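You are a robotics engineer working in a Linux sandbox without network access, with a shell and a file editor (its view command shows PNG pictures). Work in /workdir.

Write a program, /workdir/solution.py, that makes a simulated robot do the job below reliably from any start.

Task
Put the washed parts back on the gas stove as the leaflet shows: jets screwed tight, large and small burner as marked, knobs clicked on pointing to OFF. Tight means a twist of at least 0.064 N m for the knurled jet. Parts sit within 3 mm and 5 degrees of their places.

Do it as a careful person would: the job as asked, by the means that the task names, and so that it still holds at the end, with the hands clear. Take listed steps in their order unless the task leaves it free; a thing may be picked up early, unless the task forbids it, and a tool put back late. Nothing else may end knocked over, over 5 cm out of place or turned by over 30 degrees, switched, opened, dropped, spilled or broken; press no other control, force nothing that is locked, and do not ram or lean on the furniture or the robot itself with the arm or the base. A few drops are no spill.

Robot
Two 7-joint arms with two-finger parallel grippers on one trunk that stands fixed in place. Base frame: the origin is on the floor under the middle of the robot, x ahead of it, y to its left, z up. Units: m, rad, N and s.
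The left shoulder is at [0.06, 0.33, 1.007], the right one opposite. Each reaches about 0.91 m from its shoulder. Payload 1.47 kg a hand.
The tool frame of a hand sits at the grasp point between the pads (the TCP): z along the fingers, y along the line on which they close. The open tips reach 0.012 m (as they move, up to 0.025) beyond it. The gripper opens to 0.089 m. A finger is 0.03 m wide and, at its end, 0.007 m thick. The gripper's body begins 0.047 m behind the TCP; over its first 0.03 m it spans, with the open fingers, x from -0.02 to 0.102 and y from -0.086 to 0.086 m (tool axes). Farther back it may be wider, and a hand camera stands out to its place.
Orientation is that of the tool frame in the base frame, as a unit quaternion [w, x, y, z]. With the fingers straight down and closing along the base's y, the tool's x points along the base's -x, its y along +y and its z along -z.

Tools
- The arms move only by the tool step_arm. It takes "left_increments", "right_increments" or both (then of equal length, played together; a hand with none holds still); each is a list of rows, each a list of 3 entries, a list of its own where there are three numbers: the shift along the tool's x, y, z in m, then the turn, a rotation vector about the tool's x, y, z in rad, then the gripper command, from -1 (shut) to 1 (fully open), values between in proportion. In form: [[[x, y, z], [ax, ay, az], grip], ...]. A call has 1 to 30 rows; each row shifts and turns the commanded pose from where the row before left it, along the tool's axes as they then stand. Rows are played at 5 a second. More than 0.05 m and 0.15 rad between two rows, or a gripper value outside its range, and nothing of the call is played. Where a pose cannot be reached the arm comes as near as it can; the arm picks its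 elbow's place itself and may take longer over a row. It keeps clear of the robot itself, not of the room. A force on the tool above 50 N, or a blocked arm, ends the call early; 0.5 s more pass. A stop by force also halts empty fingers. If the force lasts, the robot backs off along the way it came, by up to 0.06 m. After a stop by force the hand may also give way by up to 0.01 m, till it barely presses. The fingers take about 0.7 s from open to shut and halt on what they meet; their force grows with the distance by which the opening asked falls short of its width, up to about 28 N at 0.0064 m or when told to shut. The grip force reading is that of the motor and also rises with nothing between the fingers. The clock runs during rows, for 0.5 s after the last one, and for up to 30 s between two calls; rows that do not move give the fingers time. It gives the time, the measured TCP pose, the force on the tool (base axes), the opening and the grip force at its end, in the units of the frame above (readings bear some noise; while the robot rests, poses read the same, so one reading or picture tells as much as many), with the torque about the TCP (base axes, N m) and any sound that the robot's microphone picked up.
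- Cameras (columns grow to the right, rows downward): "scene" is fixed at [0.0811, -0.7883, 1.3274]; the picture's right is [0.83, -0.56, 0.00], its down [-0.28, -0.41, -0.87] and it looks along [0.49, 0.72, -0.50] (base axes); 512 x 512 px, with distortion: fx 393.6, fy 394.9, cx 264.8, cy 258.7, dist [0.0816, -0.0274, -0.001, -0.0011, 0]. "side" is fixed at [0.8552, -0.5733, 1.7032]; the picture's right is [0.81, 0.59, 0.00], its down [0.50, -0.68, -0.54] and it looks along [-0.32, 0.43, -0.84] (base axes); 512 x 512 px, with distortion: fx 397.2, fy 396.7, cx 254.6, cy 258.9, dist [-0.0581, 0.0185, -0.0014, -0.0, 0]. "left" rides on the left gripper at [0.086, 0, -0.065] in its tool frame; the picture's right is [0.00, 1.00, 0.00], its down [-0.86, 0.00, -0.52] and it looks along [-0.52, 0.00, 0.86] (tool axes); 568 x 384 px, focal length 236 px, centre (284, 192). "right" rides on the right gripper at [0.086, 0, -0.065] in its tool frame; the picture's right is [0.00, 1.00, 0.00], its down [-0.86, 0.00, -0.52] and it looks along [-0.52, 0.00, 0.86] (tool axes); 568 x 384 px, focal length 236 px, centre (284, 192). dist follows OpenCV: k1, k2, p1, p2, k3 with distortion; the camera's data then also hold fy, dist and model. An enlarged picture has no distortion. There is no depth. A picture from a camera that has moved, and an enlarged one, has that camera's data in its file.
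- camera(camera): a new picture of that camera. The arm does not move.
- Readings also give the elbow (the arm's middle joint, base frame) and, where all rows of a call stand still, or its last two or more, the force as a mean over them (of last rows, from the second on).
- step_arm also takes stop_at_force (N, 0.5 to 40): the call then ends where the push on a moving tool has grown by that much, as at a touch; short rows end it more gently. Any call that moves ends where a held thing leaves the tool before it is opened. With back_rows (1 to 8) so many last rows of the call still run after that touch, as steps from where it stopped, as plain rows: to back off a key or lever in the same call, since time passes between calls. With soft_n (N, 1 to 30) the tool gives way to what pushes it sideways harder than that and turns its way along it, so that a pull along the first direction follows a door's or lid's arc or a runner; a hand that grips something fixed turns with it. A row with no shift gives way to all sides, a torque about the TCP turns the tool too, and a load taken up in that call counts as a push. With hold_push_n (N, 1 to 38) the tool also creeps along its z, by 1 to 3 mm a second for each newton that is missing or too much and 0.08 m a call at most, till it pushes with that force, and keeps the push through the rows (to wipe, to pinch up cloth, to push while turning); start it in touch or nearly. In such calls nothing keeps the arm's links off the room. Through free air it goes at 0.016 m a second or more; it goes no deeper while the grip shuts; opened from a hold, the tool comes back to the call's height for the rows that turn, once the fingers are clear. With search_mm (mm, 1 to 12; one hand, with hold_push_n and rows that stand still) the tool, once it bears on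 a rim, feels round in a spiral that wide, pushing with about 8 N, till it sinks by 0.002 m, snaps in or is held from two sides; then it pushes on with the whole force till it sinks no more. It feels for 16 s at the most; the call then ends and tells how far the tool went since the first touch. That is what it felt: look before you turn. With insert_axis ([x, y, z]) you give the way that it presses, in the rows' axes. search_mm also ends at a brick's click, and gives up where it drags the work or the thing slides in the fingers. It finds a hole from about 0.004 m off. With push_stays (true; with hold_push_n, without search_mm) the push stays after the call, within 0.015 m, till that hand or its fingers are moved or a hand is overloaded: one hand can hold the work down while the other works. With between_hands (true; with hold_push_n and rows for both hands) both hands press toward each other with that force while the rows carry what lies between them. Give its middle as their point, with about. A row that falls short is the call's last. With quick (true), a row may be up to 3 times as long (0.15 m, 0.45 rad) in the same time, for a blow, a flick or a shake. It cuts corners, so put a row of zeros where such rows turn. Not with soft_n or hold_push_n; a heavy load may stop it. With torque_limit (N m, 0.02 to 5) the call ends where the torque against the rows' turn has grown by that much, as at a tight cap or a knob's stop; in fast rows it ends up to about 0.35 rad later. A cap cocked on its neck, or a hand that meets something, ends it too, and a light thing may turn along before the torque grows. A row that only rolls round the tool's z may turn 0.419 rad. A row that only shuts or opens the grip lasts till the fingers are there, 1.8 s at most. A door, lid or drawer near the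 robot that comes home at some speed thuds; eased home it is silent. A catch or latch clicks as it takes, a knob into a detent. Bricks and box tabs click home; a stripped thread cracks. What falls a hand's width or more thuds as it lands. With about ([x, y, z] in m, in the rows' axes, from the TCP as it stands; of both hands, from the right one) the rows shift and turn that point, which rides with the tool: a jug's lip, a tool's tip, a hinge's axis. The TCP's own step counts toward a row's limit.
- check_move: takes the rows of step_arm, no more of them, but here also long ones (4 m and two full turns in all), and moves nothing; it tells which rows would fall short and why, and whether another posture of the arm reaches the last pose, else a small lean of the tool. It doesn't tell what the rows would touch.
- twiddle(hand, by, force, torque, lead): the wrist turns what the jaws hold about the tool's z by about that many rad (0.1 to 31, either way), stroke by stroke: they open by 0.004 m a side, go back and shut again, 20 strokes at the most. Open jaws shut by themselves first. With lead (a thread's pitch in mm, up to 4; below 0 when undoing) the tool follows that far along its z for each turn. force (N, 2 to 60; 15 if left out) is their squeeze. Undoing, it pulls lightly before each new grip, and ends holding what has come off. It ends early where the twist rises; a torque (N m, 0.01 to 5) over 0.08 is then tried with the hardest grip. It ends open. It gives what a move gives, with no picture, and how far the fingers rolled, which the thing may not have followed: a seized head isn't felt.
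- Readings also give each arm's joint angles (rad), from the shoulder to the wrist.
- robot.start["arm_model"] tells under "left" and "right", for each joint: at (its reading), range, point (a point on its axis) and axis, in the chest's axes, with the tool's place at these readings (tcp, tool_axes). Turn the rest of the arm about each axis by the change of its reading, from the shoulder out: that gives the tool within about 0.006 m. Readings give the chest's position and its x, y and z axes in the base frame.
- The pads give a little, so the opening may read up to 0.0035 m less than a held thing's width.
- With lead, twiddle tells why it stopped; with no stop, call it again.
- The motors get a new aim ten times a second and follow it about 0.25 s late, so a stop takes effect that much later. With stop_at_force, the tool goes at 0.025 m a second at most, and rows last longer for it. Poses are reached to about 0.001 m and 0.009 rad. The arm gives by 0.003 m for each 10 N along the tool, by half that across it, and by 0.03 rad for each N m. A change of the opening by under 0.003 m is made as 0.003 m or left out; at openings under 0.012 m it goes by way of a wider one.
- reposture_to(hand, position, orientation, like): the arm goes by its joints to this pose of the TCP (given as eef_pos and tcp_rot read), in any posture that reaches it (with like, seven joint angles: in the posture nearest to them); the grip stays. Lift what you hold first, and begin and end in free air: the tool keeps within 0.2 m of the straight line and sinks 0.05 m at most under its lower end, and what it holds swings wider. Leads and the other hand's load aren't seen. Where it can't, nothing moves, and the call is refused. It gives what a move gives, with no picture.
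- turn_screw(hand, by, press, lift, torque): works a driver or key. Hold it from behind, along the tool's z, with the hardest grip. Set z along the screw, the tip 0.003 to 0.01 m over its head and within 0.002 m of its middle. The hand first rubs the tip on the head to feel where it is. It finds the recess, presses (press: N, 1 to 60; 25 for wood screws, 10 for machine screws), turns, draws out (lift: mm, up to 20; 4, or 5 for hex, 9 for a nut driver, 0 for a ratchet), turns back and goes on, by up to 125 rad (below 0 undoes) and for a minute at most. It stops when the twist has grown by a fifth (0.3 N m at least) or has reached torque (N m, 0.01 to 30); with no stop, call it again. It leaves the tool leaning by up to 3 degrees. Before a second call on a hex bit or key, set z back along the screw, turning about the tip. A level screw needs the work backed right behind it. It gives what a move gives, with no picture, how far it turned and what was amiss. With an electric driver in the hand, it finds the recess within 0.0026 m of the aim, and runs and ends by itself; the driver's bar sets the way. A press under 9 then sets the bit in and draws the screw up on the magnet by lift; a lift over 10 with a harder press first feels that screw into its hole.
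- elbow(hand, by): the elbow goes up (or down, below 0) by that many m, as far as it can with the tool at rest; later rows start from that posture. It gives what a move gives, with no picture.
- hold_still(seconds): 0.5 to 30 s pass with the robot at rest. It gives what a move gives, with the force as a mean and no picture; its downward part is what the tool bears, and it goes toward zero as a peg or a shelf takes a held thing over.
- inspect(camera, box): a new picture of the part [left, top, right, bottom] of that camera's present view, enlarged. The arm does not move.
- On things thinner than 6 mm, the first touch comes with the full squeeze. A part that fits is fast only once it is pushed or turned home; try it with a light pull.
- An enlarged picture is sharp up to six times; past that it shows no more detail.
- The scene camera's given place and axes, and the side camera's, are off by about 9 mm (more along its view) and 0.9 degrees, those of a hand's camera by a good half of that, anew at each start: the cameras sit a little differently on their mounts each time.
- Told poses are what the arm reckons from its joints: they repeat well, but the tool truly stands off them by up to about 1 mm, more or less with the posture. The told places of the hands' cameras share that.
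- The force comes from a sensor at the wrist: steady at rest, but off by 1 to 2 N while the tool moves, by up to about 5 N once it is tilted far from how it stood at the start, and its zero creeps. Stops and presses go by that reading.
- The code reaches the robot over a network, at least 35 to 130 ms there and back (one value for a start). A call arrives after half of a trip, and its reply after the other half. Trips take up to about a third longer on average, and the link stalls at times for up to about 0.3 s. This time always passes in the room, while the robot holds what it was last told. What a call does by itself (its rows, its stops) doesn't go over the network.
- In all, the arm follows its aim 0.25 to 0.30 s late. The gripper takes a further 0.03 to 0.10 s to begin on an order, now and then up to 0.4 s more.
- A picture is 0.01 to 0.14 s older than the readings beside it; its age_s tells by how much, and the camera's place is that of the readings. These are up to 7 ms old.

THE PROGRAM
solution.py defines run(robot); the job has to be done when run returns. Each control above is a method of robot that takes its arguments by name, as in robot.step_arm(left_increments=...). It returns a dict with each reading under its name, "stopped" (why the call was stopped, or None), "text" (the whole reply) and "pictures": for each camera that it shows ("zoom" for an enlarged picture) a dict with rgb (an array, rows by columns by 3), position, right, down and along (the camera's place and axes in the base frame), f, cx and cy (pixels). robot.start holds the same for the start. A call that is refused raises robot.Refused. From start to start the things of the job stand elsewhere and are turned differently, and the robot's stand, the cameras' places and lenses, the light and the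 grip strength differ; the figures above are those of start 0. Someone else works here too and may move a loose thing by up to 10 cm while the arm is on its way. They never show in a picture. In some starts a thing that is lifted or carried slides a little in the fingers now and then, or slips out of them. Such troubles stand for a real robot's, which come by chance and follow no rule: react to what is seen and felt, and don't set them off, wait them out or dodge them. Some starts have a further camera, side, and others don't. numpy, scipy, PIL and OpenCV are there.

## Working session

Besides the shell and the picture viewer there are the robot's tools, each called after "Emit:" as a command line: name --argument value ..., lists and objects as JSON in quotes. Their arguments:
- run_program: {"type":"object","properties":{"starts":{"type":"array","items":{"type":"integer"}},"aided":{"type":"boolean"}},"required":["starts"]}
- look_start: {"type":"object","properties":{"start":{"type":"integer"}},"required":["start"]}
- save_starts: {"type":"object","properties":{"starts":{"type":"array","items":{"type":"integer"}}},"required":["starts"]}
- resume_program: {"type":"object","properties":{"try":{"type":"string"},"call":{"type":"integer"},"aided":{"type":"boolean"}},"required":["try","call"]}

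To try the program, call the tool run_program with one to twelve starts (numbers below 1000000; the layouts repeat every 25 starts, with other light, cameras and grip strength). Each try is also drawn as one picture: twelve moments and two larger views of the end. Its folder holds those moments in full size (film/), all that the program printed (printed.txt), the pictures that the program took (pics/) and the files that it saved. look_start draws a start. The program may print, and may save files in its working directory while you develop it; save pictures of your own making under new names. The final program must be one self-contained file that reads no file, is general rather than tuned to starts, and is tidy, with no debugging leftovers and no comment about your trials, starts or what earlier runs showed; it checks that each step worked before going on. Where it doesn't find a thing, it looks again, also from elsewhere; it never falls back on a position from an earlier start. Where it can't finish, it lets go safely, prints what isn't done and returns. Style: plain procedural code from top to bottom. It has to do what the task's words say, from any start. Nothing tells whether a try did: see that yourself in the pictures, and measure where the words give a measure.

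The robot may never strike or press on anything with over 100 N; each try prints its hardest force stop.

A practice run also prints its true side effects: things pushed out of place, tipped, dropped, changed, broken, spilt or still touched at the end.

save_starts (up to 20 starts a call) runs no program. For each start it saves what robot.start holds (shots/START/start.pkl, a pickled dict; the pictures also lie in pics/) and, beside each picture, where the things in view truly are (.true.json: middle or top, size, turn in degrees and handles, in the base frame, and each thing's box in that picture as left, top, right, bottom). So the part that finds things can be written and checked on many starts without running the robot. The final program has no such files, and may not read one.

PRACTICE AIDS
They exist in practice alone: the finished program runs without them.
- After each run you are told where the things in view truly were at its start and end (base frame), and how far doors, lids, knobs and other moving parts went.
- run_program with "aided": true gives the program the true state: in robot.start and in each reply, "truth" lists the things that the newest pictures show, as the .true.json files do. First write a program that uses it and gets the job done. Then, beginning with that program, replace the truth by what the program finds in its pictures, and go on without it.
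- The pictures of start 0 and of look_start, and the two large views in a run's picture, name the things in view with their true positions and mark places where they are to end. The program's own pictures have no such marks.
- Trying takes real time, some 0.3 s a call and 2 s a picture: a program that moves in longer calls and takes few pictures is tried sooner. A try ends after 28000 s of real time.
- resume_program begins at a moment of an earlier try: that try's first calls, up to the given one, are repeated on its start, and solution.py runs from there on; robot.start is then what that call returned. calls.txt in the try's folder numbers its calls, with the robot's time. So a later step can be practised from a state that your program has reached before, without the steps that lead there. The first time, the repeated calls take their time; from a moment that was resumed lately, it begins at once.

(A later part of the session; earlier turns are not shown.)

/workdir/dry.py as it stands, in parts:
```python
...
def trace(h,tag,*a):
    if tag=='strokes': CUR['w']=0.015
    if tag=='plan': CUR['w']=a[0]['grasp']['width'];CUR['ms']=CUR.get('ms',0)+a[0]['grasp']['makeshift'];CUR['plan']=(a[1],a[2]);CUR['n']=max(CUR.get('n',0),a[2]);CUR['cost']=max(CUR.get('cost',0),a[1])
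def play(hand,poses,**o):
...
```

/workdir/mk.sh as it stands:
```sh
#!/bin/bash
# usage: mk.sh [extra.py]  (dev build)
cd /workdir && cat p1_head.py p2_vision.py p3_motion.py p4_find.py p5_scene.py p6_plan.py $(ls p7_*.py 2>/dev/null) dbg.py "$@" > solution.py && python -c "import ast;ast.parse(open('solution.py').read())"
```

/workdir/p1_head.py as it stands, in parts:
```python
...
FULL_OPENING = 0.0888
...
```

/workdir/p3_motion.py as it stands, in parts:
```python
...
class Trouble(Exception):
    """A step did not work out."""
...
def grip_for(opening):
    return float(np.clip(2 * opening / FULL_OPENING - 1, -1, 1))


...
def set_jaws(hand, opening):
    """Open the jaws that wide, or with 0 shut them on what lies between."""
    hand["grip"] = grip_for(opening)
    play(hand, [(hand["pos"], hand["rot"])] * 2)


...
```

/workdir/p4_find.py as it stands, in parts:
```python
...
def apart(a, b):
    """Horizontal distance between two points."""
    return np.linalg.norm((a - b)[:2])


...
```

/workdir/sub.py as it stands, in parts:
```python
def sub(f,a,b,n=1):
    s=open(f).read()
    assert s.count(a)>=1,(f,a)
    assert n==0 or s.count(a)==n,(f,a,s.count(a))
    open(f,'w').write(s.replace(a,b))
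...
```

```bash
cd /workdir; cat p5_scene.py p6_plan.py
```

```text
# ---------------------------------------------------------------- finding the stove and the parts

def fixture(scene, kind, place):
    stove = scene["stove"]
    return dict(kind=kind, pos=placed(stove, place), rot=stove["rot"])


def in_stove_frame(scene, points):
    return (points - scene["stove"]["pos"]) @ scene["stove"]["rot"]


def set_stove(scene, left, right, place):
    """Set the stove's frame from where a left and a right fixture stand; place is the left one's in that frame."""
    across = unit((left - right) * [1, 1, 0])
    rot = np.c_[np.cross(across, UP), across, UP]
    scene["stove"] = dict(pos=(left + right) / 2 - rot[:, 0] * place[0], rot=rot)


def overview(hand, eye):
    """Picture the worktop under a place, from straight above if the arm allows, clear of the fingers."""
    spot = eye + [0.07, 0, -0.35]
    sight = (spot - eye) @ tool_rot(0, LOOK_DOWN) + CAMERA_AT
    rots = [tool_rot(0, tilt) for tilt in (LOOK_DOWN, 20, 10, 0, 40)]
    rot = next((rot for rot in rots if strain(hand, spot - rot @ sight, rot) < np.inf), rots[0])
    fly(hand, spot - rot @ sight, rot)
    return photograph(hand, spot, 0.14)


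def find_stove(scene, hand):
    """Find the stove by its two burner posts and the knob stems in front of them."""
    for x, y, z in ((0.6, -0.05, 0), (0.6, 0.1, 0), (0.5, -0.2, 0), (0.7, -0.1, 0), (0.6, -0.05, 0.08)):
        view = overview(hand, np.array([x, y, WORKTOP_GUESS + 0.38 + z]))
        for lift in (0, 0.02, -0.02, 0.04, -0.04):
            guess = resting("post", np.array([x + 0.07, y, WORKTOP_GUESS - TABLE + lift]), np.eye(3))
            posts = [settle(post, [view], MM, [3 * MM] * 2 + [0] * 4) for post in sightings(guess, view, 0.3, 8)]
            for left, right in itertools.permutations(sorted(posts, key=lambda p: -p["score"])[:4], 2):
                if np.linalg.norm(left["pos"] - right["pos"] - np.subtract(*POSTS)) > 0.06:
                    continue
                if abs(apart(left["pos"], right["pos"]) - 2 * POSTS[0][1]) > 0.006:
                    continue
                set_stove(scene, left["pos"], right["pos"], POSTS[0])
                stems = [fixture(scene, "stem", place) for place in STEMS]
                stems = [refit(stem, [photograph(hand, middle(stem), 0.03)], 0.012, [4 * MM] * 3 + [0] * 3) for stem in stems]
                trace(hand, "stove", lift, scene["stove"]["pos"], left["score"], right["score"], [s["score"] for s in stems])
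                if min(part["score"] for part in [left, right] + stems) > 0.3:
                    return
    raise Trouble("the stove was not found")


def calibrate(scene, hand):
    """Find how the hand's camera sits on its mount by viewing the stems from all round. Returns where they stand."""
    take_turn(scene, hand)
    stems = [fixture(scene, "stem", place) for place in STEMS]
    spots = np.array([middle(stem) for stem in stems])
    target = spots.mean(axis=0)
    seen = []

    def misfit(x):
        errors = [x[:3] / 0.02, x[3:6] / 0.04, (x[6:] - spots.ravel()) / 0.1]
        for view, k, pixel in seen:
            eye, axes = mounted(view["picture"], x[:6])
            point = x[6 + 3 * k:9 + 3 * k]
            error = project(dict(view, eye=eye, axes=axes), point) - pixel
            errors.append(error / view["f"] * np.linalg.norm(point - eye) / MM)
        return np.concatenate(errors)

    solution = np.r_[np.zeros(6), spots.ravel()]
    stations = [(0, 31, 0.3), (0, 0, 0.2), (-85, 0, 0.15), (-60, 35, 0.2), (60, 35, 0.2), (85, 0, 0.15), (0, 0, 0.14)]
    for count, (twist, tilt, distance) in enumerate(stations * 2, 1):
        rot = tool_rot(outward(hand, target) + twist, tilt)
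        fly(hand, aimed(target, rot, distance), rot)
        for k, stem in enumerate(stems):
            guess = dict(stem, pos=stem["pos"] + solution[6 + 3 * k:9 + 3 * k] - spots[k])
            view = photograph(hand, middle(guess), 0.025)
            found = refit(guess, [view], 0.02, [4 * MM] * 3 + [0] * 3)
            if found["score"] > 0.35:
                seen.append((view, k, project(view, middle(found))))
        solution = least_squares(misfit, solution, x_scale=MM, loss="soft_l1", f_scale=0.3).x
        hand["mount"] = solution[:6]
        errors = np.abs(misfit(solution)[12:]).reshape(-1, 2).max(axis=1)
        if count >= len(stations) and (errors < 0.6).sum() >= 11:
            trace(hand, "mount", solution[:3] / MM, np.degrees(solution[3:6]), solution[6:], np.round(errors, 2))
            return solution[6:].reshape(2, 3) - UP * MODELS["stem"]["height"] / 2
    raise Trouble("the %s camera could not be calibrated" % hand["name"])


def align(scene):
    """Calibrate both hands, and bring what they tell into one frame in which the stove is then set."""
    hands = scene["hands"][::-1]
    seen = [calibrate(scene, hand) for hand in hands]
    set_stove(scene, *np.mean(seen, axis=0), STEMS[0])
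    for hand, stems in zip(hands, seen):
        bias = (np.mean(seen, axis=0) - stems).mean(axis=0)
        hand.update(bias=bias, at=hand["at"] + bias, pos=hand["pos"] + bias, stove=scene["stove"])


def label_mark(scene, hand, place):
    """Higher for LARGE than for SMALL: the one begins with letters that are empty on top, the other ends in them."""
    view = photograph(hand, placed(scene["stove"], place), 0.035)
    x, y = np.meshgrid(np.arange(15, -15, -0.25), np.arange(35, -35, -0.25), indexing="ij")
    grey = np.nan_to_num(colours(view, placed(scene["stove"], place + np.dstack([x, y, 0 * x]) * MM)).mean(axis=2))
    ink = cv2.morphologyEx(grey, cv2.MORPH_BLACKHAT, np.ones((15, 15)))
    ink = np.maximum(ink - 0.35 * np.percentile(ink, 99), 0)
    rows, cols = (np.searchsorted(np.cumsum(ink.sum(axis=k)), ink.sum() * np.array([0.01, 0.99])) for k in (1, 0))
    top = ink[rows[0]:(rows[0] + rows[1]) // 2, cols[0]:cols[1]].sum(axis=0)
    return (top[-len(top) // 3:].sum() - top[:len(top) // 3].sum()) / (top.sum() + 1e-6)


def read_labels(scene, hand):
    """The burner sizes, left and right, as the labels in front of them tell."""
    rot = tool_rot(0, LOOK_DOWN)
    for offset in ((0, 0, 0.25), (-0.05, 0, 0.21), (-0.03, 0.06, 0.3)):
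        fly(hand, placed(scene["stove"], np.mean(LABELS, axis=0) + offset) - rot @ CAMERA_AT, rot)
        left, right = (label_mark(scene, hand, place) for place in LABELS)
        trace(hand, "labels", left, right)
        if abs(left - right) > 0.1:
            return ["large", "small"] if left > right else ["small", "large"]
    raise Trouble("the burners' labels could not be read")


def park(hand):
    """Take the hand out of the way, high up on its own side."""
    unwind(hand, 0.3)
    rise(hand, FREE_AIR)
    move(hand, np.array([0.42, 0.45 * hand["side"], FREE_AIR + 0.06]), tool_rot(0, 0))


def take_turn(scene, hand):
    """Make room for this hand to work."""
    if scene["busy"] is not hand:
        park(scene["busy"])
        scene["busy"] = hand


def overlapping(a, b):
    """Whether two sightings lie too close together to be different parts."""
    sizes = [MODELS[part["kind"]]["radius"] for part in (a, b)]
    if min(sizes) < 0.04 < max(sizes):
        return False
    return apart(middle(a), middle(b)) < 0.6 * sum(sizes)


def floor_at(scene, point):
    """The height of the stove's top, the mat or the table at a point."""
    x, y, _ = in_stove_frame(scene, point)
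    tops = [top for x0, x1, y0, y1, top in SLABS if x0 < x < x1 and y0 < y < y1]
    return scene["stove"]["pos"][2] + max(tops + [TABLE])


def grounded(scene, part, view):
    """The part, slid up along the line of sight if it seems to lie deeper than the worktop."""
    floor = min(floor_at(scene, point) for point in circle(part, 1.0, 0.5))
    sight = view["eye"] - middle(part)
    return dict(part, pos=part["pos"] + sight / sight[2] * max(floor - lowest(part), 0))


def missing(scene, kind):
    return STOCK[kind] - sum(part["kind"] == kind for part in scene["parts"])


def look_over(scene, hand, eye, levels, reach):
    """Picture the worktop from one place and add the missing parts that show within reach of the mat."""
    view = overview(hand, eye)
    fixtures = [fixture(scene, "post", place) for place in POSTS] + [fixture(scene, "stem", place) for place in STEMS]
    x0, x1, y0, y1, _ = SLABS[0]
    for kind, level in itertools.product(STOCK, scene["stove"]["pos"][2] + np.array(levels)):
        for spot in likely_spots(kind, view, np.r_[eye[:2] + [0.07, 0], level], 0.3, 4) if missing(scene, kind) else []:
            spot = on_level(view, project(view, spot), floor_at(scene, spot))
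            x, y, _ = in_stove_frame(scene, spot)
            guess = resting(kind, spot, np.eye(3))
            if not (x0 - reach < x < x1 + 0.07 and y0 - reach < y < y1 + reach) or abs(spot[2] - level) > 0.02:
                continue
            if not missing(scene, kind) or any(overlapping(guess, other) for other in scene["parts"] + fixtures):
                continue
            close = photograph(hand, middle(guess), MODELS[kind]["radius"] + 0.018)
            part = identify(kind, close, spot, 0.018)
            trace(hand, "seen", part)
            if part["score"] > SURE[family(kind)]:
                scene["parts"].append(dict(grounded(scene, part, close), seated=False))


def survey(scene, kinds, search):
    """Look the worktop over, in one of the ways to search it, till all parts of these kinds are known."""
    side = scene["busy"]["side"]
    for x, y in [(x, y * side) for k, y in enumerate(search["columns"]) for x in search["rows"][::(-1) ** k]]:
        if any(missing(scene, kind) for kind in kinds):
            hand = scene["hands"][int(y < 0)]
            eye = placed(scene["stove"], (x, y, search["height"]))
            take_turn(scene, hand)
            rise(hand, eye[2] - 0.12)
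            look_over(scene, hand, eye, search["levels"], search["reach"])


# ---------------------------------------------------------------- planning grasps

def height_map(scene, margin, without=()):
    """The height of all known things on a grid over the worktop, each widened by the margin."""
    stove = scene["stove"]
    heights = np.full((600, 900), TABLE, np.float32)
    for x0, x1, y0, y1, top in SLABS:
        (i0, j0), (i1, j1) = cells(np.array([[x0, y0], [x1, y1]]))
        heights[i0:i1 + 1, j0:j1 + 1] = top
    (i0, j0), (_, j1) = cells(np.array([[LEAFLET[0], -LEAFLET[1]], LEAFLET]))
    heights[i0:, j0:j1] = np.minimum(TABLE + 1.8 * CELL * np.arange(len(heights) - i0), 0.3)[:, None]
    things = [fixture(scene, "post", place) for place in POSTS] + [fixture(scene, "stem", place) for place in STEMS]
    for part in things + [part for part in scene["parts"] if not any(part is other for other in without)]:
        points = in_stove_frame(scene, placed(part, MODELS[part["kind"]]["cloud"]))
        np.maximum.at(heights, tuple(cells(points).T), points[:, 2].astype(np.float32))
    size = 2 * int(round(margin / CELL)) + 1
    return dict(stove=stove, heights=cv2.dilate(heights, cv2.getStructuringElement(cv2.MORPH_ELLIPSE, (size, size))))


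def cells(points):
    return np.clip(np.rint(points[..., :2] / CELL) + [400, 450], 0, [599, 899]).astype(int)


def clearance(ground, cloud, pos, rot):
    """How far the lowest-lying of the points that ride with the tool is above the things under it."""
    points = in_stove_frame(ground, pos + cloud @ rot.T)
    return (points[:, 2] - ground["heights"][tuple(cells(points).T)]).min()


@functools.lru_cache(maxsize=None)
def hand_cloud(*openings):
    """Points on the gripper (tool frame) with its jaws at these openings."""
    points = [lattice((-0.02, -0.055, -0.047), (0.102, 0.055, -0.047), 0.01),
              lattice((0.102, -0.055, -0.077), (0.102, 0.055, -0.047), 0.015),
              lattice((-0.04, -0.045, -0.3), (-0.04, 0.045, -0.077), 0.012)]
    for opening, side in itertools.product(openings, (-1, 1)):
        for back in np.r_[0, 4, 8:70:6] * MM:
            thick = np.interp(back, [0, 0.004, 0.008, 0.03, 0.05, 0.06], [0.007, 0.008, 0.015, 0.018, 0.032, 0.047])
            z = tip_reach(opening) - back
            points.append(lattice((-0.015, side * opening / 2, z), (0.015, side * (opening / 2 + thick), z), 0.0075))
    return np.vstack(points)


@functools.lru_cache(maxsize=None)
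def grasps(kind, makeshift=False):
    """The ways to hold a part, each with its cost, the TCP's pose in the part's frame and the width between the pads."""
    found = []
    for grip in MAKESHIFT_GRIPS.get(family(kind), []) if makeshift else [GRIPS[family(kind)]]:
        band = np.linspace(*grip["band"], 21)[:, None] * UP
        centre = band.mean(axis=0)
        width = grip.get("width", 2 * MODELS[kind]["radius"] / MM) * MM
        for tilt, across, depth in itertools.product(grip["tilts"], (0, -5, 5, -9, 9), (1.8, 3, 4.3, 7)):
            rot = tool_rot(0, tilt)
            # The middle of the band lies `across` from the pads' middle line and `depth` from their tips.
            tip = centre - rot[:, 0] * across + rot[:, 2] * depth
            on_pad = (band - tip) @ rot
            cover = np.clip(np.minimum(14 - abs(on_pad[:, 0]), -on_pad[:, 2]) / 3, 0, 1).mean()
            if cover < 0.45 or (abs(tilt) < 60 and tip[2] - grip.get("span", 15) * abs(rot[2, 0]) < grip["lowest"]):
                continue
            cost = 3 * (1 - cover) + (across / 14) ** 2 + depth / 60 + abs(rot[2, 0] * rot[2, 2]) / 2
            cost += grip.get("doubt", makeshift)
            for (x, y), angles in itertools.product(grip.get("off", [(0, 0)]), grip.get("turns", [(0, 0)])):
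                spin = Rotation.from_euler("xz", angles, degrees=True).as_matrix()
                pos = centre * MM + spin @ ((tip - centre + [x, -y, 0]) * MM - rot[:, 2] * tip_reach(width))
                found.append(dict(cost=cost, pos=pos, rot=spin @ rot, width=width, makeshift=makeshift))
    return found


def surroundings(scene, without):
    """Height maps for roomy to tight grasps, each with the jaws' gap to the part and its extra cost."""
    return [(height_map(scene, margin * MM, without), gap * MM, extra) for margin, gap, extra in ((6, 8, 0), (4, 5, 1), (2, 3, 3))]


def best_pose(hand, part, grasp, around, slack=0, steady=0):
    """The easiest clear tool pose for a grasp of the part, of all that the part's symmetry allows.

    slack (mm) eases the demands on room and reach, steady is the cost of turning the hand away from how it stands."""
    copies = dict(knob=1, support=4).get(part["kind"], 24)
    rots = part["rot"]
    if copies == 24 and 10 < lean(rots) < 170:
        slope = np.cross(UP, rots[:, 2]) @ rots
        rots = rots @ turn(UP * np.arctan2(slope[1], slope[0]))
    rots = rots @ turn(np.outer(np.arange(copies) * 2 * np.pi / copies, UP))
    poss, rots = part["pos"] + rots @ grasp["pos"], rots @ grasp["rot"]
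    usable = (rots[:, 2, 2] < 0.02) & (abs(rots[:, 2, 1]) < 0.7) & (rots[:, 2, 0] > -0.75)
    poss, rots = poss[usable], rots[usable]
    best = dict(cost=np.inf)
    if usable.any() and not (grasp["makeshift"] and "on" in part):
        costs = strain(hand, np.array([poss, poss + UP * (0.02 + part.get("entry", 0))]), rots, slack).max(axis=0)
        costs += 4 * rots[:, 2, 1] ** 2 + steady * (3 - (rots * hand["rot"]).sum(axis=(1, 2)))
        width = grasp["width"]
        for (ground, gap, extra), k in itertools.product(around, np.argsort(costs)):
            if costs[k] + extra < best["cost"]:
                cloud = hand_cloud(width, min(width + 2 * gap, FULL_OPENING))
                lack = 0.9 - clearance(ground, cloud, poss[k], rots[k]) / MM
                cost = costs[k] + extra + 2 * max(lack, 0)
                if lack < slack and cost < best["cost"]:
                    best = dict(cost=cost, hand=hand, pos=poss[k], rot=rots[k], gap=gap)
    return best


def stopovers(scene, part):
    """Free places on the stove's top at which the part could be set down and taken anew."""
    ground = height_map(scene, 0.008, [part])
    rots = [np.eye(3)]
    if part["kind"] == "knob":
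        rots = [turn(UP * yaw) for yaw in np.radians([0, 90, -90])]
    if part["kind"] == "jet" and lean(part["rot"]) > 45:
        rots += [turn(UP * yaw) @ turn([0, np.pi / 2, 0]) for yaw in np.radians([90, -90])]
    for rot, (x, y) in itertools.product(rots, STOPOVERS):
        stop = resting(part["kind"], placed(scene["stove"], (x, y, 0)), scene["stove"]["rot"] @ rot)
        fits = MODELS[part["kind"]]["radius"] < min(x - SLABS[-1][0], SLABS[-1][3] - abs(y)) - 0.01
        if fits and clearance(ground, MODELS[part["kind"]]["cloud"], stop["pos"], stop["rot"]) > -MM:
            yield stop


def plan_for(scene, part, seat):
    """The first move on the best route of a part to its seat: how to take it, and where to put it."""
    def station(pose, around):
        holds = [best_pose(hand, pose, grasp, around) for grasp, hand in ways]
        return dict(pose=pose, holds=holds, costs=np.array([hold["cost"] for hold in holds]))

    def doubt(grasp, hand):
        failed = [plan["grasp"]["rot"] for plan in scene["failed"] if plan["hand"] is hand]
        return 0.2 * (hand is not scene["busy"]) + 0.7 * len(failed) ** 2 + sum(np.allclose(grasp["rot"], rot) for rot in failed)

    def cost_of(route):
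        return sum((firmness + a["costs"] + b["costs"]).min() + 1 for a, b in zip(route, route[1:]))

    around, around_seat = surroundings(scene, [part]), surroundings(scene, [part, seat["on"]])
    ways = []
    for makeshift in (False, True):
        ways += itertools.product(grasps(part["kind"], makeshift), scene["hands"])
        firmness = np.array([grasp["cost"] + doubt(grasp, hand) for grasp, hand in ways])
        route = [station(part, around), station(seat, around_seat)]
        if cost_of(route) > 3.5:
            stops = [station(stop, around) for stop in stopovers(scene, part)]
            route = min(([route[0], *between, route[1]] for n in range(4) for between in itertools.permutations(stops, n)),
                        key=cost_of)
        if route[0]["costs"].min() < 2.5 and cost_of(route) < 12:
            break
    if cost_of(route) == np.inf:
        raise Trouble("no way was found to take hold of the %s" % part["kind"])
    k = np.argmin(firmness + route[0]["costs"] + route[1]["costs"])
    plan = dict(route[0]["holds"][k], grasp=ways[k][0], end_rot=route[1]["holds"][k]["rot"], target=route[1]["pose"])
    trace(plan["hand"], "plan", plan, cost_of(route), len(route))
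    scene["latest"] = [plan]
    return plan


def seat_for(scene, kind, fixed):
    """Where a part belongs at a post or stem, with the piece that it goes on."""
    name, height, entry = SEATS[family(kind)]
    on = [part for part in scene["parts"] + [fixed]
          if family(part["kind"]) == name and part.get("seated", True) and apart(part["pos"], fixed["pos"]) < 0.01]
    if not on:
        raise Trouble("the %s that the %s goes on is not in place" % (name, kind))
    rot = fixed["rot"] @ turn(UP * np.pi / 4 * (kind == "support"))
    return dict(kind=kind, pos=np.r_[on[0]["pos"][:2], fixed["pos"][2] + height * MM], rot=rot, on=on[0], entry=entry * MM)
```

```bash
cd /workdir; cat p7_handle.py
```

```text
# ---------------------------------------------------------------- handling parts

def carried(hand):
    """The held part, in the base frame."""
    part = hand["holds"]
    return dict(kind=part["kind"], pos=hand["at"] + hand["axes"] @ part["pos"], rot=hand["axes"] @ part["rot"])


def forget(scene, part):
    scene["parts"] = [other for other in scene["parts"] if other is not part]


def aloft(scene, hand, poses, floor):
    """The poses, raised to a level at which the hand and its load pass over the floor and all that stands higher."""
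    ground = height_map(scene, 0.012)
    ground["heights"] = np.maximum(ground["heights"], floor)
    cloud = hand_cloud(round(hand["opening"], 3), round((hand["grip"] + 1) * FULL_OPENING / 2, 3))
    if hand["holds"]:
        cloud = np.vstack([cloud, placed(hand["holds"], MODELS[hand["holds"]["kind"]]["cloud"])])
    level = min(pos[2] for pos, _ in poses)
    while True:
        raised = [(within_reach(hand, np.r_[pos[:2], max(pos[2], level)], rot), rot) for pos, rot in poses]
        lack = HEADROOM - min(clearance(ground, cloud, *pose) for pose in raised)
        if lack < MM or level > scene["stove"]["pos"][2] + 0.16:
            return raised
        level += min(lack, 0.02)


def way_across(scene, hand, pos, rot):
    """Poses that lead to above a pose, clear of the things under them and with the wrist well bent."""
    far = apart(pos, hand["pos"]) > 0.02 or np.abs(rot - hand["rot"]).max() > 0.3
    ways = []
    for way in ways_to(hand, pos, rot):
        ways.append(aloft(scene, hand, way, MAT + MODELS["support"]["height"] if far else TABLE))
        if not far or least_bend(hand, ways[-1]) > min(18, least_bend(hand, [ways[-1][0], ways[-1][-1]]) - 2):
            return ways[-1]
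    return max(ways, key=lambda way: least_bend(hand, way))


def travel(scene, hand, pos, rot):
    """Go up, across and down toward a pose, but stay clear above all that is known to be there."""
    for retry in (False, True):
        unwind(hand, 0 if retry else 0.3 if apart(pos, hand["pos"]) > 0.1 else 1.0)
        across = way_across(scene, hand, pos, rot)
        end = aloft(scene, hand, [(pos, rot)], TABLE)[0][0]
        try:
            follow(hand, line(hand, np.r_[hand["pos"][:2], across[0][0][2]], step=0.012), across)
            if hand["pos"][2] > end[2] + MM:
                if not feel(hand, end, 6, 5 * MM):
                    raise Trouble("the %s hand met something on its way down" % hand["name"])
                follow(hand, [(hand["pos"], hand["rot"])])
            return
        except Trouble:
            if retry or hand["reply"]["stopped"]:
                raise


def descend(hand, goal, force):
    """Set the TCP plumb over a goal and feel down to it. Returns by how much it stays above."""
    goal_told = goal + hand["pos"] - hand["at"]
    if apart(goal, hand["at"]) > 0.3 * MM:
        move(hand, np.r_[goal_told[:2], hand["pos"][2]], step=0.005)
        goal_told = goal + hand["pos"] - hand["at"]
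    if hand["at"][2] - goal[2] < 0.012 or feel(hand, goal_told + UP * 0.006, force, 3 * MM):
        feel(hand, goal_told, force, MM)
    return hand["at"][2] - goal[2]


def let_go(scene, hand, gap=0.005):
    """Open shut jaws by the gap on each side, draw them straight up clear of everything, and open them wide."""
    hand["holds"] = None
    if hand["grip"] == -1:
        set_jaws(hand, min(hand["opening"] + 2 * gap, FULL_OPENING))
    play(hand, line(hand, hand["pos"] + UP * 0.015, step=0.005))
    travel(scene, hand, hand["pos"], hand["rot"])
    hand["grip"] = 1.0
    travel(scene, hand, hand["pos"], hand["rot"])


def picture_of(hand, part):
    return photograph(hand, middle(part), MODELS[part["kind"]]["radius"] + 0.016)


def hidden(scene, part, eye):
    """Whether the stove hides much of a part from the eye."""
    return behind_stove(scene["stove"], placed(part, MODELS[part["kind"]]["points"]), eye).mean() > 0.25


def visit(scene, hand, part, rot):
    """Picture a part from where it lies ahead of the open fingers, turned as near to rot as reach and sight allow."""
    sight = np.array([-0.26, 0.0, 0.97]) * (0.14 + MODELS[part["kind"]]["radius"])

    def cost(other):
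        awkward = strain(hand, middle(part) - other @ (CAMERA_AT + sight), other) > 2.5
        return np.linalg.norm(other - rot) + 4 * awkward + 8 * hidden(scene, part, middle(part) - other @ sight)

    others = [tool_rot(heading_of(rot) + spin, tilt) for spin in range(-90, 91, 30) for tilt in (0, 15, 30, 40)]
    best = min([rot] + others, key=cost)
    travel(scene, hand, middle(part) - best @ (CAMERA_AT + sight), best)
    return picture_of(hand, part)


def locate(part, views):
    """A part's exact pose from close views; where the views allow it, it stands or lies level."""
    free = refit(part, views, 0.005, [3 * MM] * 3 + [0.1] * 3)
    axis = free["rot"][:, 2]
    spin = swing(axis, unit(axis * (UP if abs(axis[2]) > 0.7 else 1 - UP)))
    level = dict(free, pos=middle(free) + spin @ (free["pos"] - middle(free)), rot=spin @ free["rot"])
    level = fit([level], views, 0.8 * MM, [3 * MM] * 3 + [0, 0, 0.1])
    trace(dict(name=" "), "locate", free, level)
    return level if level["score"] > 0.75 * free["score"] else free


def measure_hold(hand):
    """Find how the part lies in the fingers; it may have swung or slid there."""
    part = carried(hand)
    kind, axes, makeshift = part["kind"], hand["axes"], hand["holds"]["taken"]["grasp"]["makeshift"]
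    if hand["opening"] < hand["holds"]["width"] / 2:
        raise Trouble("the %s slipped out of the fingers" % kind)
    view = picture_of(hand, part)
    pinch = hand["at"] + axes[:, 2] * (tip_reach(hand["opening"]) - 3 * MM)
    swung = [dict(part, pos=pinch + spin @ (part["pos"] - pinch), rot=spin @ part["rot"])
             for spin in turn(np.outer([0, 0.08, -0.08, 0.17, -0.17], axes[:, 0 if kind == "dish" else 1]))]
    slid = [[guess] + sightings(guess, view, 0.012, 2, level=False) for guess in swung]
    if kind == "dish":
        found = fit(sum(slid, []), [view], 0.8 * MM, [3 * MM] * 3 + [0.1, 0.1, 0], axes)
    else:
        shifts = [3 * MM, 1.5 * MM, MM]
        free = fit(sum(slid, []), [view], 0.8 * MM, shifts + [0.005, 0.1, 0.2 if makeshift else 0.005], axes)
        found = fit(slid[0], [view], 0.8 * MM, shifts + [0.003] * 3, axes)
        trace(hand, "locate", free, found)
        found = found if found["score"] > 0.93 * free["score"] else free
    trace(hand, "!hold", found, "moved", (middle(found) - middle(part)) @ axes / MM, np.degrees(Rotation.from_matrix(found["rot"] @ part["rot"].T).as_rotvec() @ axes))
    if found["score"] < LIKELY[family(kind)]:
        raise Trouble("the %s does not lie in the fingers as it should" % kind)
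    hand["holds"].update(pos=(found["pos"] - hand["at"]) @ axes, rot=axes.T @ found["rot"])
    if kind == "jet" and not makeshift:
        hand["centre"] = middle(hand["holds"])[1]


def approach(scene, part, seat):
    """Bring a hand over a part and find its exact pose. Returns the plan for taking it."""
    kind = part["kind"]
    plan = plan_for(scene, part, seat)
    take_turn(scene, plan["hand"])
    views = [visit(scene, plan["hand"], part, plan["rot"])]
    found = identify(kind, views[0], np.r_[middle(part)[:2], lowest(part)], 0.015)
    trace(plan["hand"], "!look", found)
    if found["score"] > (LIKELY if apart(middle(found), middle(part)) < 0.006 else SURE)[family(kind)]:
        part.update(grounded(scene, locate(found, views), views[0]))
        plan = plan_for(scene, part, seat)
        hand = plan["hand"]
        if hand is not scene["busy"]:
            take_turn(scene, hand)
            views = [visit(scene, hand, part, plan["rot"])]
        travel(scene, hand, plan["pos"], plan["rot"])
        if hidden(scene, part, hand["at"] + hand["axes"] @ CAMERA_AT):
            views.append(visit(scene, hand, part, tool_rot(heading_of(plan["rot"]), 40)))
        else:
            views.append(picture_of(hand, part))
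        found = refit(part, views[1:], 0.005, [2 * MM] * 3 + [0.05] * 3)
        trace(hand, "!near", found)
        if found["score"] > LIKELY[family(kind)]:
            if locate(found, views)["score"] < 0.65 * found["score"]:
                views = views[-1:]
            part.update(grounded(scene, locate(found, views), views[0]))
            trace(hand, "!hover", part)
            pose = best_pose(hand, part, plan["grasp"], surroundings(scene, [part]), slack=2, steady=5)
            return dict(plan, **pose) if pose["cost"] < np.inf else plan_for(scene, part, seat)
    forget(scene, part)
    raise Trouble("the %s is not where it was" % kind)


def take(scene, part, plan):
    """Pick a part up as planned, and find how it lies in the fingers."""
    kind, hand, grasp = part["kind"], plan["hand"], plan["grasp"]
    width = grasp["width"]
    take_turn(scene, hand)
    hand["grip"] = grip_for(width + 2 * plan["gap"])
    travel(scene, hand, plan["pos"], plan["rot"])
    if descend(hand, plan["pos"], 4) > 1.5 * MM:
        raise Trouble("the fingers met something on their way to the %s" % kind)
    set_jaws(hand, 0)
    if not max(-4 * MM, -width / 2) < hand["opening"] - width < 3.5 * MM:
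        set_jaws(hand, width + 2 * plan["gap"])
        raise Trouble("the fingers did not close on the %s" % kind)
    pos = (plan["pos"] - hand["at"]) @ hand["axes"] * [1, 0, 1] - grasp["pos"] @ grasp["rot"]
    hand["holds"] = dict(kind=kind, pos=pos, rot=grasp["rot"].T, width=width, origin=part, taken=plan)
    forget(scene, part)
    lift = max(0.02 + MODELS[kind]["radius"] / 3 + part.get("entry", 0), scene["stove"]["pos"][2] - lowest(part))
    if not feel(hand, hand["pos"] + UP * lift, 8, 5 * MM) and hand["reply"]["stopped"]:
        let_go(scene, hand, plan["gap"])
        raise Trouble("the %s did not come up with the hand" % kind)
    follow(hand, [(hand["pos"], hand["rot"])])
    measure_hold(hand)


def pose_over(scene, hand, target, steady):
    """The tool pose at which the held part lies at the target."""
    part = hand["holds"]
    grasp = dict(pos=-part["pos"] @ part["rot"], rot=part["rot"].T, width=part["width"], makeshift=False)
    pose = best_pose(hand, target, grasp, surroundings(scene, [target.get("on")]), slack=3, steady=steady)
    if pose["cost"] == np.inf:
        raise Trouble("the %s cannot be brought to its place as it is held" % target["kind"])
    return pose


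def sight_seat(scene, hand, seat):
    """Correct the seat by a picture of the piece that the held part goes on."""
    kind, mate = seat["kind"], seat["on"]
    pose = pose_over(scene, hand, seat, 0)
    ahead = unit(np.cross(UP, pose["rot"][:, 1]))
    back = LOOK_BACK.get(kind, max(MODELS[kind]["radius"] + MODELS[mate["kind"]]["radius"] + 0.01, 0.045))
    beside = pose["rot"][:, 1] * ((seat["pos"] - pose["pos"]) @ pose["rot"][:, 1])
    travel(scene, hand, pose["pos"] + UP * seat["entry"] + beside - ahead * back, pose["rot"])
    found = refit(mate, [picture_of(hand, mate)], 0.006, [3 * MM] * 2 + [0] * 4)
    trace(hand, "!mate", found, (found["pos"] - mate["pos"]) / MM)
    if found["score"] < 0.25:
        forget(scene, mate)
        raise Trouble("the %s that the %s goes on is not seen in its place" % (mate["kind"], kind))
    mate["pos"] = found["pos"]
    seat["pos"] = np.r_[found["pos"][:2], seat["pos"][2]]


def press_on(hand, goal):
    """Push the held knob down its stem toward the goal till it snaps on. Returns whether it withstands a light pull."""
    idle, lag = hand["force"], hand["pos"] - hand["at"]
    for _ in range(35):
        push = hand["force"] - idle
        if "heard: snap" in hand["reply"]["text"] or push[2] > (36 if hand["at"][2] - goal[2] < 0.005 else 24):
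            break
        follow(hand, [(hand["pos"] + np.r_[0.2 * push[:2], -2] * MM, hand["rot"])], free=False)
    rest = hand["at"] + lag
    follow(hand, line(hand, rest + UP * 3.5 * MM, step=0.003), free=False)
    pull = idle[2] - hand["force"][2]
    trace(hand, "pressed", push, (rest - lag - goal) / MM, pull)
    if pull > 2:
        follow(hand, line(hand, rest), free=False)
    return pull > 2


def lower(scene, hand, target):
    """Bring the held part plumb over the target and down onto it. Returns the jaws' room there, or None if it jams."""
    for _ in range(3):
        pose = pose_over(scene, hand, target, 5)
        travel(scene, hand, pose["pos"], pose["rot"])
        measure_hold(hand)
        if carried(hand)["rot"][:, 2] @ target["rot"][:, 2] > np.cos(np.radians(1.2)):
            break
    goal = hand["at"] + target["pos"] - carried(hand)["pos"]
    if target["kind"] == "knob" and "on" in target:
        descend(hand, goal + UP * (target["entry"] + 2 * MM), 5)
        down = press_on(hand, goal)
    else:
        down = descend(hand, goal - UP * 3 * MM, 5) < (5.2 if "on" in target else 9) * MM
    trace(hand, "!down", carried(hand), (hand["at"] - goal) / MM, down)
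    return pose["gap"] if down else None


def put(scene, hand, target):
    """Set the held part down at a seat or stopover. Returns the part as it should now lie."""
    if "on" in target:
        sight_seat(scene, hand, target)
    for nudge in NUDGES:
        gap = lower(scene, hand, dict(target, pos=target["pos"] + np.r_[nudge, 0] * MM))
        if gap:
            part = dict(kind=target["kind"], pos=target["pos"], rot=target["rot"], seated=False)
            scene["parts"].append(part)
            let_go(scene, hand, gap)
            return part
        move(hand, hand["pos"] + UP * (0.008 + target.get("entry", 0)), step=0.005)
    raise Trouble("the %s does not go down into its place" % target["kind"])


def sits_in(part, seat):
    offset = part["pos"] - seat["pos"]
    yaw = np.degrees(np.arctan2(*(seat["rot"].T @ part["rot"])[1::-1, 0]))
    copies = dict(knob=1, support=4).get(part["kind"], 360)
    rim = MODELS[part["kind"]]["radius"] * np.sin(np.radians(min(lean(part["rot"]), 90)))
    level = lean(part["rot"]) < 4.5 or rim + np.clip(offset[2], -2 * MM, 0) < 1.6 * MM
    return (level and np.linalg.norm(offset[:2]) < 4 * MM and -6 * MM < offset[2] < 2.3 * MM
            and abs(wrapped(yaw * copies)) < 4.5 * copies)


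def check_seat(scene, hand, part, seat):
    """Look from where the hand is and from farther off whether the part sits in its seat, or else where it lies."""
    kind = part["kind"]
    views = [picture_of(hand, seat), visit(scene, hand, seat, hand["rot"])]
    found = locate(part, views)
    if merit(found, views[1]) < LIKELY[family(kind)] or not sits_in(found, seat):
        found = locate(identify(kind, views[1], seat["pos"], 0.02), views)
    if kind == "knob":
        found = with_pointer(found, views[1])
    part.update(found, seated=sits_in(found, seat), entry=seat["entry"])
    trace(hand, "!placed", part, (part["pos"] - seat["pos"]) / MM, merit(found, views[1]), part["seated"])
    if merit(found, views[1]) < (LIKELY if part["seated"] else SURE)[family(kind)]:
        forget(scene, part)


def go_and_check(scene, part, seat):
    hand = scene["hands"][int(in_stove_frame(scene, seat["pos"])[1] < 0)]
    take_turn(scene, hand)
    rot = tool_rot(outward(hand, seat["pos"]), 0)
    travel(scene, hand, aimed(middle(seat), rot, 0.14), rot)
    check_seat(scene, hand, part, seat)


def stroke(hand, jet, grasp, half):
    """Tool positions and rotations that turn a jet in from `half` degrees before to as many past the arm's heading."""
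    spins = np.linspace(half, -half, int(half / 4) + 1)
    rots = turn(np.outer(np.radians(outward(hand, jet["pos"]) + spins), UP))
    sink = np.outer(spins - half, UP) * JET_PITCH / 360
    return jet["pos"] + rots @ (grasp["pos"] - grasp["rot"][:, 1] * hand["centre"]) + sink, rots @ grasp["rot"]


def tighten(scene, jet):
    """Screw a jet home, stroke by stroke, until it keeps stalling the turn and the fingers slip round it."""
    def cost(way):
        hand, grasp, half = way
        return grasp["cost"] + 60 / half + strain(hand, *stroke(hand, jet, grasp, half)).max() + 2 * (hand is not scene["busy"])

    upright = [grasp for grasp in grasps("jet") if grasp["rot"][2, 2] < -0.8]
    hand, grasp, half = min(itertools.product(scene["hands"], upright, (60, 45, 30)), key=cost)
    if hand is not scene["busy"]:
        take_turn(scene, hand)
        views = [visit(scene, hand, jet, tool_rot(outward(hand, jet["pos"]), 10))]
        jet.update(refit(jet, views, 0.004, [2 * MM] * 2 + [0] * 4))
    poss, rots = stroke(hand, jet, grasp, half)
    poses = list(zip(poss, rots))
    trace(hand, "strokes", half, grasp["cost"], grasp["pos"], tilt_of(grasp["rot"]), strain(hand, poss, rots).max(), hand["centre"])
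    wide = grasp["width"] + 0.012
    hand["grip"] = grip_for(wide)
    travel(scene, hand, *poses[0])
    if descend(hand, poss[0], 4) > 1.5 * MM:
        raise Trouble("the fingers met something on their way to the jet")
    stalls = []
    while not jet.get("tight") and len(stalls) * 2 * half < 360 * (JET_TURNS + 2.5):
        resync(hand)
        if np.linalg.norm(hand["at"] - poss[0]) > 0.7 * MM:
            follow(hand, poses[:1], free=False)
        set_jaws(hand, 0)
        if hand["opening"] < grasp["width"] - 4 * MM:
            break
        play(hand, poses[1:], torque_limit=TIGHT)
        reached = np.argmax((rots * hand["axes"]).sum(axis=(1, 2)))
        stalls.append(reached < len(poses) / 2)
        trace(hand, "twist", stalls[-1], reached, hand["force"], hand["torque"])
        if reached < len(poses) - 1:
            follow(hand, poses[reached:], free=False)
        set_jaws(hand, wide)
        follow(hand, poses[-2::-1], free=False)
        jet["tight"] = sum(stalls[180 * JET_TURNS // half:]) >= 2
    trace(hand, "tight", jet.get("tight"), np.int32(stalls).tolist())
    let_go(scene, hand)
    if not jet.get("tight"):
        forget(scene, jet)
        raise Trouble("the jet does not get tight")


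# ---------------------------------------------------------------- the job

def seated_at(scene, kind, fixed):
    """The part of this kind that is known to sit at a post or stem, if any."""
    for part in scene["parts"]:
        if part["kind"] == kind and part["seated"] and apart(part["pos"], fixed["pos"]) < 0.01:
            return part
    return None


def done(scene, kind, fixed):
    part = seated_at(scene, kind, fixed)
    return part is not None and part.get("tight", kind != "jet")


def choose(scene, seat):
    """The loose part to bring to a seat: one that is on the stove already, or else the nearest."""
    loose = [part for part in scene["parts"] if part["kind"] == seat["kind"] and not part["seated"]]
    if not loose:
        raise Trouble("the %s was not found" % seat["kind"])
    side = np.sign(in_stove_frame(scene, seat["pos"])[1])
    return min(loose, key=lambda part: (lowest(part) < scene["stove"]["pos"][2] - 0.02, -side * part["pos"][1]))


def advance(scene, kind, fixed):
    """Take the next step toward having a part of this kind in its place at a post or stem."""
    seat = seat_for(scene, kind, fixed)
    if missing(scene, kind):
        survey(scene, STOCK, FIRST_SEARCH)
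    if missing(scene, kind) and not any(overlapping(seat, part) for part in scene["parts"] if part["kind"] == kind):
        scene["parts"].append(dict(kind=kind, pos=seat["pos"], rot=seat["rot"], seated=False))
        go_and_check(scene, scene["parts"][-1], seat)
    if not seated_at(scene, kind, fixed):
        survey(scene, [kind], WIDE_SEARCH)
        part = choose(scene, seat)
        plan = approach(scene, part, seat)
        take(scene, part, plan)
        part = put(scene, plan["hand"], plan["target"])
        if plan["target"] is seat:
            check_seat(scene, plan["hand"], part, seat)
    if kind == "jet" and seated_at(scene, kind, fixed):
        tighten(scene, seated_at(scene, kind, fixed))


def recover(scene):
    """After trouble: put back what the hand still holds, get it clear, and forget what may have been moved."""
    hand = scene["busy"]
    resync(hand)
    play(hand, [(hand["pos"], hand["rot"])] * 4)
    part = hand["holds"]
    if part and hand["opening"] > part["width"] / 2:
        pose = part["taken"]
        travel(scene, hand, pose["pos"], pose["rot"])
        descend(hand, pose["pos"] - UP * 2 * MM, 4)
        scene["parts"].append(part["origin"])
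    let_go(scene, hand)
    level = scene["stove"]["pos"][2] - 0.02
    scene["parts"] = [part for part in scene["parts"] if part["seated"] or lowest(part) > level]


def assemble(scene, jobs):
    """Work through the jobs in their order, taking up again any that has come undone."""
    tries = [0] * len(jobs)
    while not all(done(scene, *job) for job in jobs):
        k = [done(scene, *job) for job in jobs].index(False)
        tries[k] += 1
        if tries[k] > MAX_TRIES:
            raise Trouble("the %s could not be put in its place" % jobs[k][0])
        scene["latest"] = []
        try:
            advance(scene, *jobs[k])
            scene["failed"] = []
        except (Trouble, scene["busy"]["robot"].Refused) as trouble:
            print("Trying again:", trouble)
            trace(scene["busy"], "TROUBLE", trouble)
            scene["failed"] += scene["latest"]
            recover(scene)


def review(scene, jobs):
    """Look once more at the parts that show on the finished stove. Returns whether all is done."""
    showing = [job for job in jobs if family(job[0]) in ("cap", "support", "knob")]
    for kind, fixed in sorted(showing, key=lambda job: -job[1]["pos"][1] * scene["busy"]["side"]):
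        go_and_check(scene, seated_at(scene, kind, fixed), seat_for(scene, kind, fixed))
    return all(done(scene, *job) for job in jobs)


def withdraw(scene):
    """Set down whatever the hand still holds right where it is, and take the hand away."""
    hand = scene["busy"]
    if hand["holds"]:
        feel(hand, np.r_[hand["pos"][:2], scene["stove"]["pos"][2] + TABLE], 4, 3 * MM)
    if hand["grip"] < 1:
        let_go(scene, hand)
    park(hand)


def run(robot):
    hands = [make_hand(robot, "left"), make_hand(robot, "right")]
    scene = dict(hands=hands, parts=[], busy=hands[1], failed=[])
    jobs = []
    try:
        park(hands[0])
        find_stove(scene, hands[1])
        align(scene)
        sizes = read_labels(scene, hands[0])
        for name, (size, post, stem) in itertools.product(SEATS, zip(sizes, POSTS, STEMS)):
            fixed = fixture(scene, "stem", stem) if name == "knob" else fixture(scene, "post", post)
            jobs.append((name if name in STOCK else size + " " + name, fixed))
        for _ in range(3):
            assemble(scene, jobs)
            if review(scene, jobs):
                break
    except (Trouble, robot.Refused) as trouble:
        print("Stopped:", trouble)
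        trace(scene["busy"], "STOPPED", trouble)
    try:
        withdraw(scene)
    except (Trouble, robot.Refused) as trouble:
        print("The hand could not be taken away:", trouble)
    undone = ["%s on the %s" % (kind, "left" if in_stove_frame(scene, fixed["pos"])[1] > 0 else "right")
              for kind, fixed in jobs if not done(scene, kind, fixed)]
    if undone or not jobs:
        print("Not done:", ", ".join(undone) or "everything")
    else:
        print("All parts are back on the stove.")
```

```bash
cd /workdir; cat dbg.py sub.py lg.sh ql.sh; cat exp3.py; ls runs | tail -20
```

```text
np.set_printoptions(precision=4, suppress=True, linewidth=250)
_KIND={'knurled jet':'jet','drip dish':'dish','gas knob':'knob','pan support':'support'}
def _kind(n): return _KIND.get(n) or n.replace('burner ','').replace('flame ','')
def _truth(hand):
    rb=hand["robot"]
    if 'truth' not in rb.start: return []
    T=[]
    for cam in ('side' if 'side' in rb.start['pictures'] else 'scene',):
        t=rb.camera(camera=cam).get('truth',[]);T+=t['things'] if isinstance(t,dict) else t
    return T
def _tilt(r): return np.degrees(np.arctan2(r[2,0],-r[2,2]))
def _fmt(hand,x):
    if isinstance(x,dict) and 'kind' in x:
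        s='%s[%s l%.1f y%.0f s%.2f]'%(x['kind'],np.round(x['pos'],4),lean(x['rot']),np.degrees(np.arctan2(x['rot'][1,0],x['rot'][0,0])),x.get('score',-1))
        return s
    if isinstance(x,dict) and 'end_rot' in x:
        return 'cost %.1f gap %.0f pick h%.0f t%.0f end h%.0f t%.0f -> %s'%(x['cost'],x['gap']*1e3,heading_of(x['rot']),_tilt(x['rot']),heading_of(x['end_rot']),_tilt(x['end_rot']),_fmt(hand,x['target']))
    if isinstance(x,(np.ndarray,float,list)):
        try: return str(np.round(x,4))
        except Exception: pass
    return str(x)
_TROUBLES=[];_CAP=6
_LOG=open('log.txt','w',buffering=1)
def trace(hand, tag, *a):
    if tag=="TROUBLE":
        _TROUBLES.append(1)
        if len(_TROUBLES)>=_CAP: globals()['MAX_TRIES']=0
    if tag == "play":
        r = hand["reply"]
        extra = [l[:160] for l in r['text'].split('\n') if not l.startswith(('left_', 'right_', 'chest', 'time_s', 'stopped')) and 'joints allow' not in l and 'stops so far' not in l]
        p=posture(hand,hand['at'],hand['axes'])
        s="  %6.1f %s n%d at %s h%.0f t%.0f err %s F %s T %s w %.1f q %s e%.2f est %.3f %s %s %s %s" % (r["time_s"], hand["name"][0], a[0], hand["at"],heading_of(hand['axes']),_tilt(hand['axes']), np.round((hand["at"] - hand["pos"]) * 1e3, 1), hand["force"], hand["torque"], hand["opening"] * 1e3,np.degrees(hand['joints']).round().astype(int),elbow_out(hand),p[0],np.round(p[1:]).astype(int), a[1] or "", (r["stopped"] or "")[:90], " | ".join(extra))
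    else:
        s="# %s %s "%(hand['name'][0],tag)+' '.join(_fmt(hand,x) for x in a)
        if tag.startswith('!'):
            if _VIEWS and tag!='!down':
                v=_VIEWS[-1];im=cv2.resize(v['picture']['rgb'],None,fx=1.5,fy=1.5,interpolation=cv2.INTER_CUBIC)[...,::-1].copy()
                for p in project(v,visible_edges(a[0],v)[0]): cv2.circle(im,tuple(int(q) for q in np.clip((p+.5)*1.5*16-8,-1e6,1e6)),14,(0,0,255),-1,cv2.LINE_AA,4)
                cv2.imwrite('ov_%03d.jpg'%len(_VIEWS),im);s+=' ov%d'%len(_VIEWS)
            T=[t for t in _truth(hand) if _kind(t['name'])==a[0]['kind']]
            if T:
                t=min(T,key=lambda t:np.linalg.norm(np.array(t['centre'])-middle(a[0])))
                s+='  TRUE err %s tilt %s yaw %s'%(np.round((middle(a[0])-t['centre'])*1e3,1),t['tilt'],t['yaw'])
    _LOG.write(s+'\n')
_VIEWS=[]
_photograph=photograph
def photograph(*a):
    v=_photograph(*a)
    if len(_VIEWS)>3: _VIEWS[-4]=None
    _VIEWS.append(v)
    import pickle
    pickle.dump((dict(v['picture'],rgb=cv2.imencode('.png',v['picture']['rgb'])[1]),a[0]['mount'],v['tool'],v['opening'],a[0]['bias'],a[0]['stove']),open('view_%03d.pkl'%len(_VIEWS),'wb'))
    return v
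def sub(f,a,b,n=1):
    s=open(f).read()
    assert s.count(a)>=1,(f,a)
    assert n==0 or s.count(a)==n,(f,a,s.count(a))
    open(f,'w').write(s.replace(a,b))
def func(f,name,new):
    import re
    s=open(f).read()
    m=re.search(r'^def %s\(.*?(?=^\S|\Z)'%name,s.replace('\ndef %s('%name,'\ndef %s('%name),re.S|re.M)
    i=m.start();j=re.compile(r'\n\n\n(?=\S)|\n*\Z').search(s,i).start()
    open(f,'w').write(s[:i]+new.strip('\n')+s[j:])
#!/bin/bash
# usage: lg.sh run  -> compact summary
grep -E '^#|ELBOW|REPOS|stopped|force|reach' runs/$1/log.txt | grep -vE "seen|locate|!look|!near|stop_at_force': [0-9]+}  $" | sed -E 's/\[ +/[/g; s/ +/ /g; s/ yaw [-0-9.]+//; s/TRUE err/E/' | cut -c1-${2:-170}
#!/bin/bash
# ql.sh run t0 t1 : compact motion lines between times
awk -v a=$2 -v b=$3 '{ if ($1 ~ /^[0-9]/) t=$1; if (t>=a && t<=b) print }' runs/$1/log.txt | grep -v locate | sed -E 's/\[ +/[/g; s/ +/ /g; s/ err \[[^]]*\] F \[[^]]*\] T \[[^]]*\]//; s/stop_at_force/saf/; s/\(left hand\)|\(right hand\)//; s/the force on the tool changed by as much as.*//' | cut -c1-${4:-150}

def run(robot):
    st = robot.start
    h = dict(robot=robot, name="right", side=-1, shoulder=np.array([0.06, -0.33, 1.007]), grip=grip_for(0.027), bias=np.zeros(3), centre=0.0)
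    read(h, st); h.update(pos=h["at"], rot=h["axes"])
    G = [g for g in grasps("jet") if g[2][2, 2] < -0.8]
    def pick(t, cost): return min(G, key=lambda g: abs(tilt_of(g[2]) - t) + abs(g[0] - cost))
    g0 = pick(30, 1.28)
    jet = dict(pos=h["at"] - turn(UP * np.radians(heading_of(h["axes"]))) @ g0[1] + np.array([-0.0003, -0.0002, -0.0004]))
    for name, g, dz in (("30 corner", g0, 0), ("30 mid", pick(30, 1.78), -0.001), ("20 corner", pick(20, 1.29), 0), ("20 mid", pick(20, 1.38), 0)):
        poss, rots = stroke(h, dict(pos=jet["pos"] + UP * dz), g, 33)
        poses = list(zip(poss, rots))
        move(h, h["pos"] + UP * 0.02)
        move(h, poss[0] + UP * 0.02, rots[0]); move(h, poss[0], step=0.005); move(h, poss[0])
        out = []
        for limit in (0.05, 0.065, 0.08, 0.095, 0.11) * 2:
            set_jaws(h, 0)
            t0 = h["torque"][2]; gf = h["reply"]["right_grip_force"]
            play(h, poses[1:], torque_limit=limit)
            reached = np.argmax((rots * h["axes"]).sum(axis=(1, 2)))
            out.append("%.3f:%d(%.2f)" % (limit, reached, h["torque"][2]))
            set_jaws(h, 0.027)
            follow(h, poses[reached::-1], free=False)
        print(name, "grip", gf, "n", len(poses) - 1, " ".join(out))
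    move(h, h["pos"] + UP * 0.05)
026_start19
026_start20
026_start21
026_start22
026_start23
026_start24
026_start40
028_start28
028_start30
028_start31
028_start32
028_start34
028_start45
029_start35
029_start36
029_start37
029_start38
029_start39
029_start49
tmp
```

```bash
cd /workdir; python - <<'E'
from sub import *
sub('p6_plan.py','''abs(rot[2, 0] * rot[2, 2]) / 2
            cost += grip.get("doubt", makeshift)
''','''abs(rot[2, 0] * rot[2, 2]) / 2 + makeshift
''')
E
cat > drop.py <<'E'

_CAP = 99
_DROPPED = set()
_follow = follow
def follow(hand, *legs, free=True):
    p = hand["holds"]
    if p and len(legs) == 2 and p["kind"] not in _DROPPED and apart(legs[1][-1][0], hand["pos"]) > 0.06:
        _DROPPED.add(p["kind"])
        rng = np.random.default_rng(len(_DROPPED) + int(hand["pos"][0] * 1e4))
        _follow(hand, legs[0])
        n = int(rng.integers(0, max(1, len(legs[1]) // 3)))
        if n: play(hand, legs[1][:n])
        hand["grip"] = grip_for(min(hand["opening"] + 0.012, FULL_OPENING))
        play(hand, legs[1][n:n + 4] or legs[1][-1:])
        trace(hand, "DROPPED", p["kind"], hand["at"], n)
        print("dropped", p["kind"], np.round(hand["at"], 3))
        set_jaws(hand, 0)
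        raise Trouble("dropped on purpose")
    return _follow(hand, *legs, free=free)
E
./mk.sh
```

```text
(no output)
```

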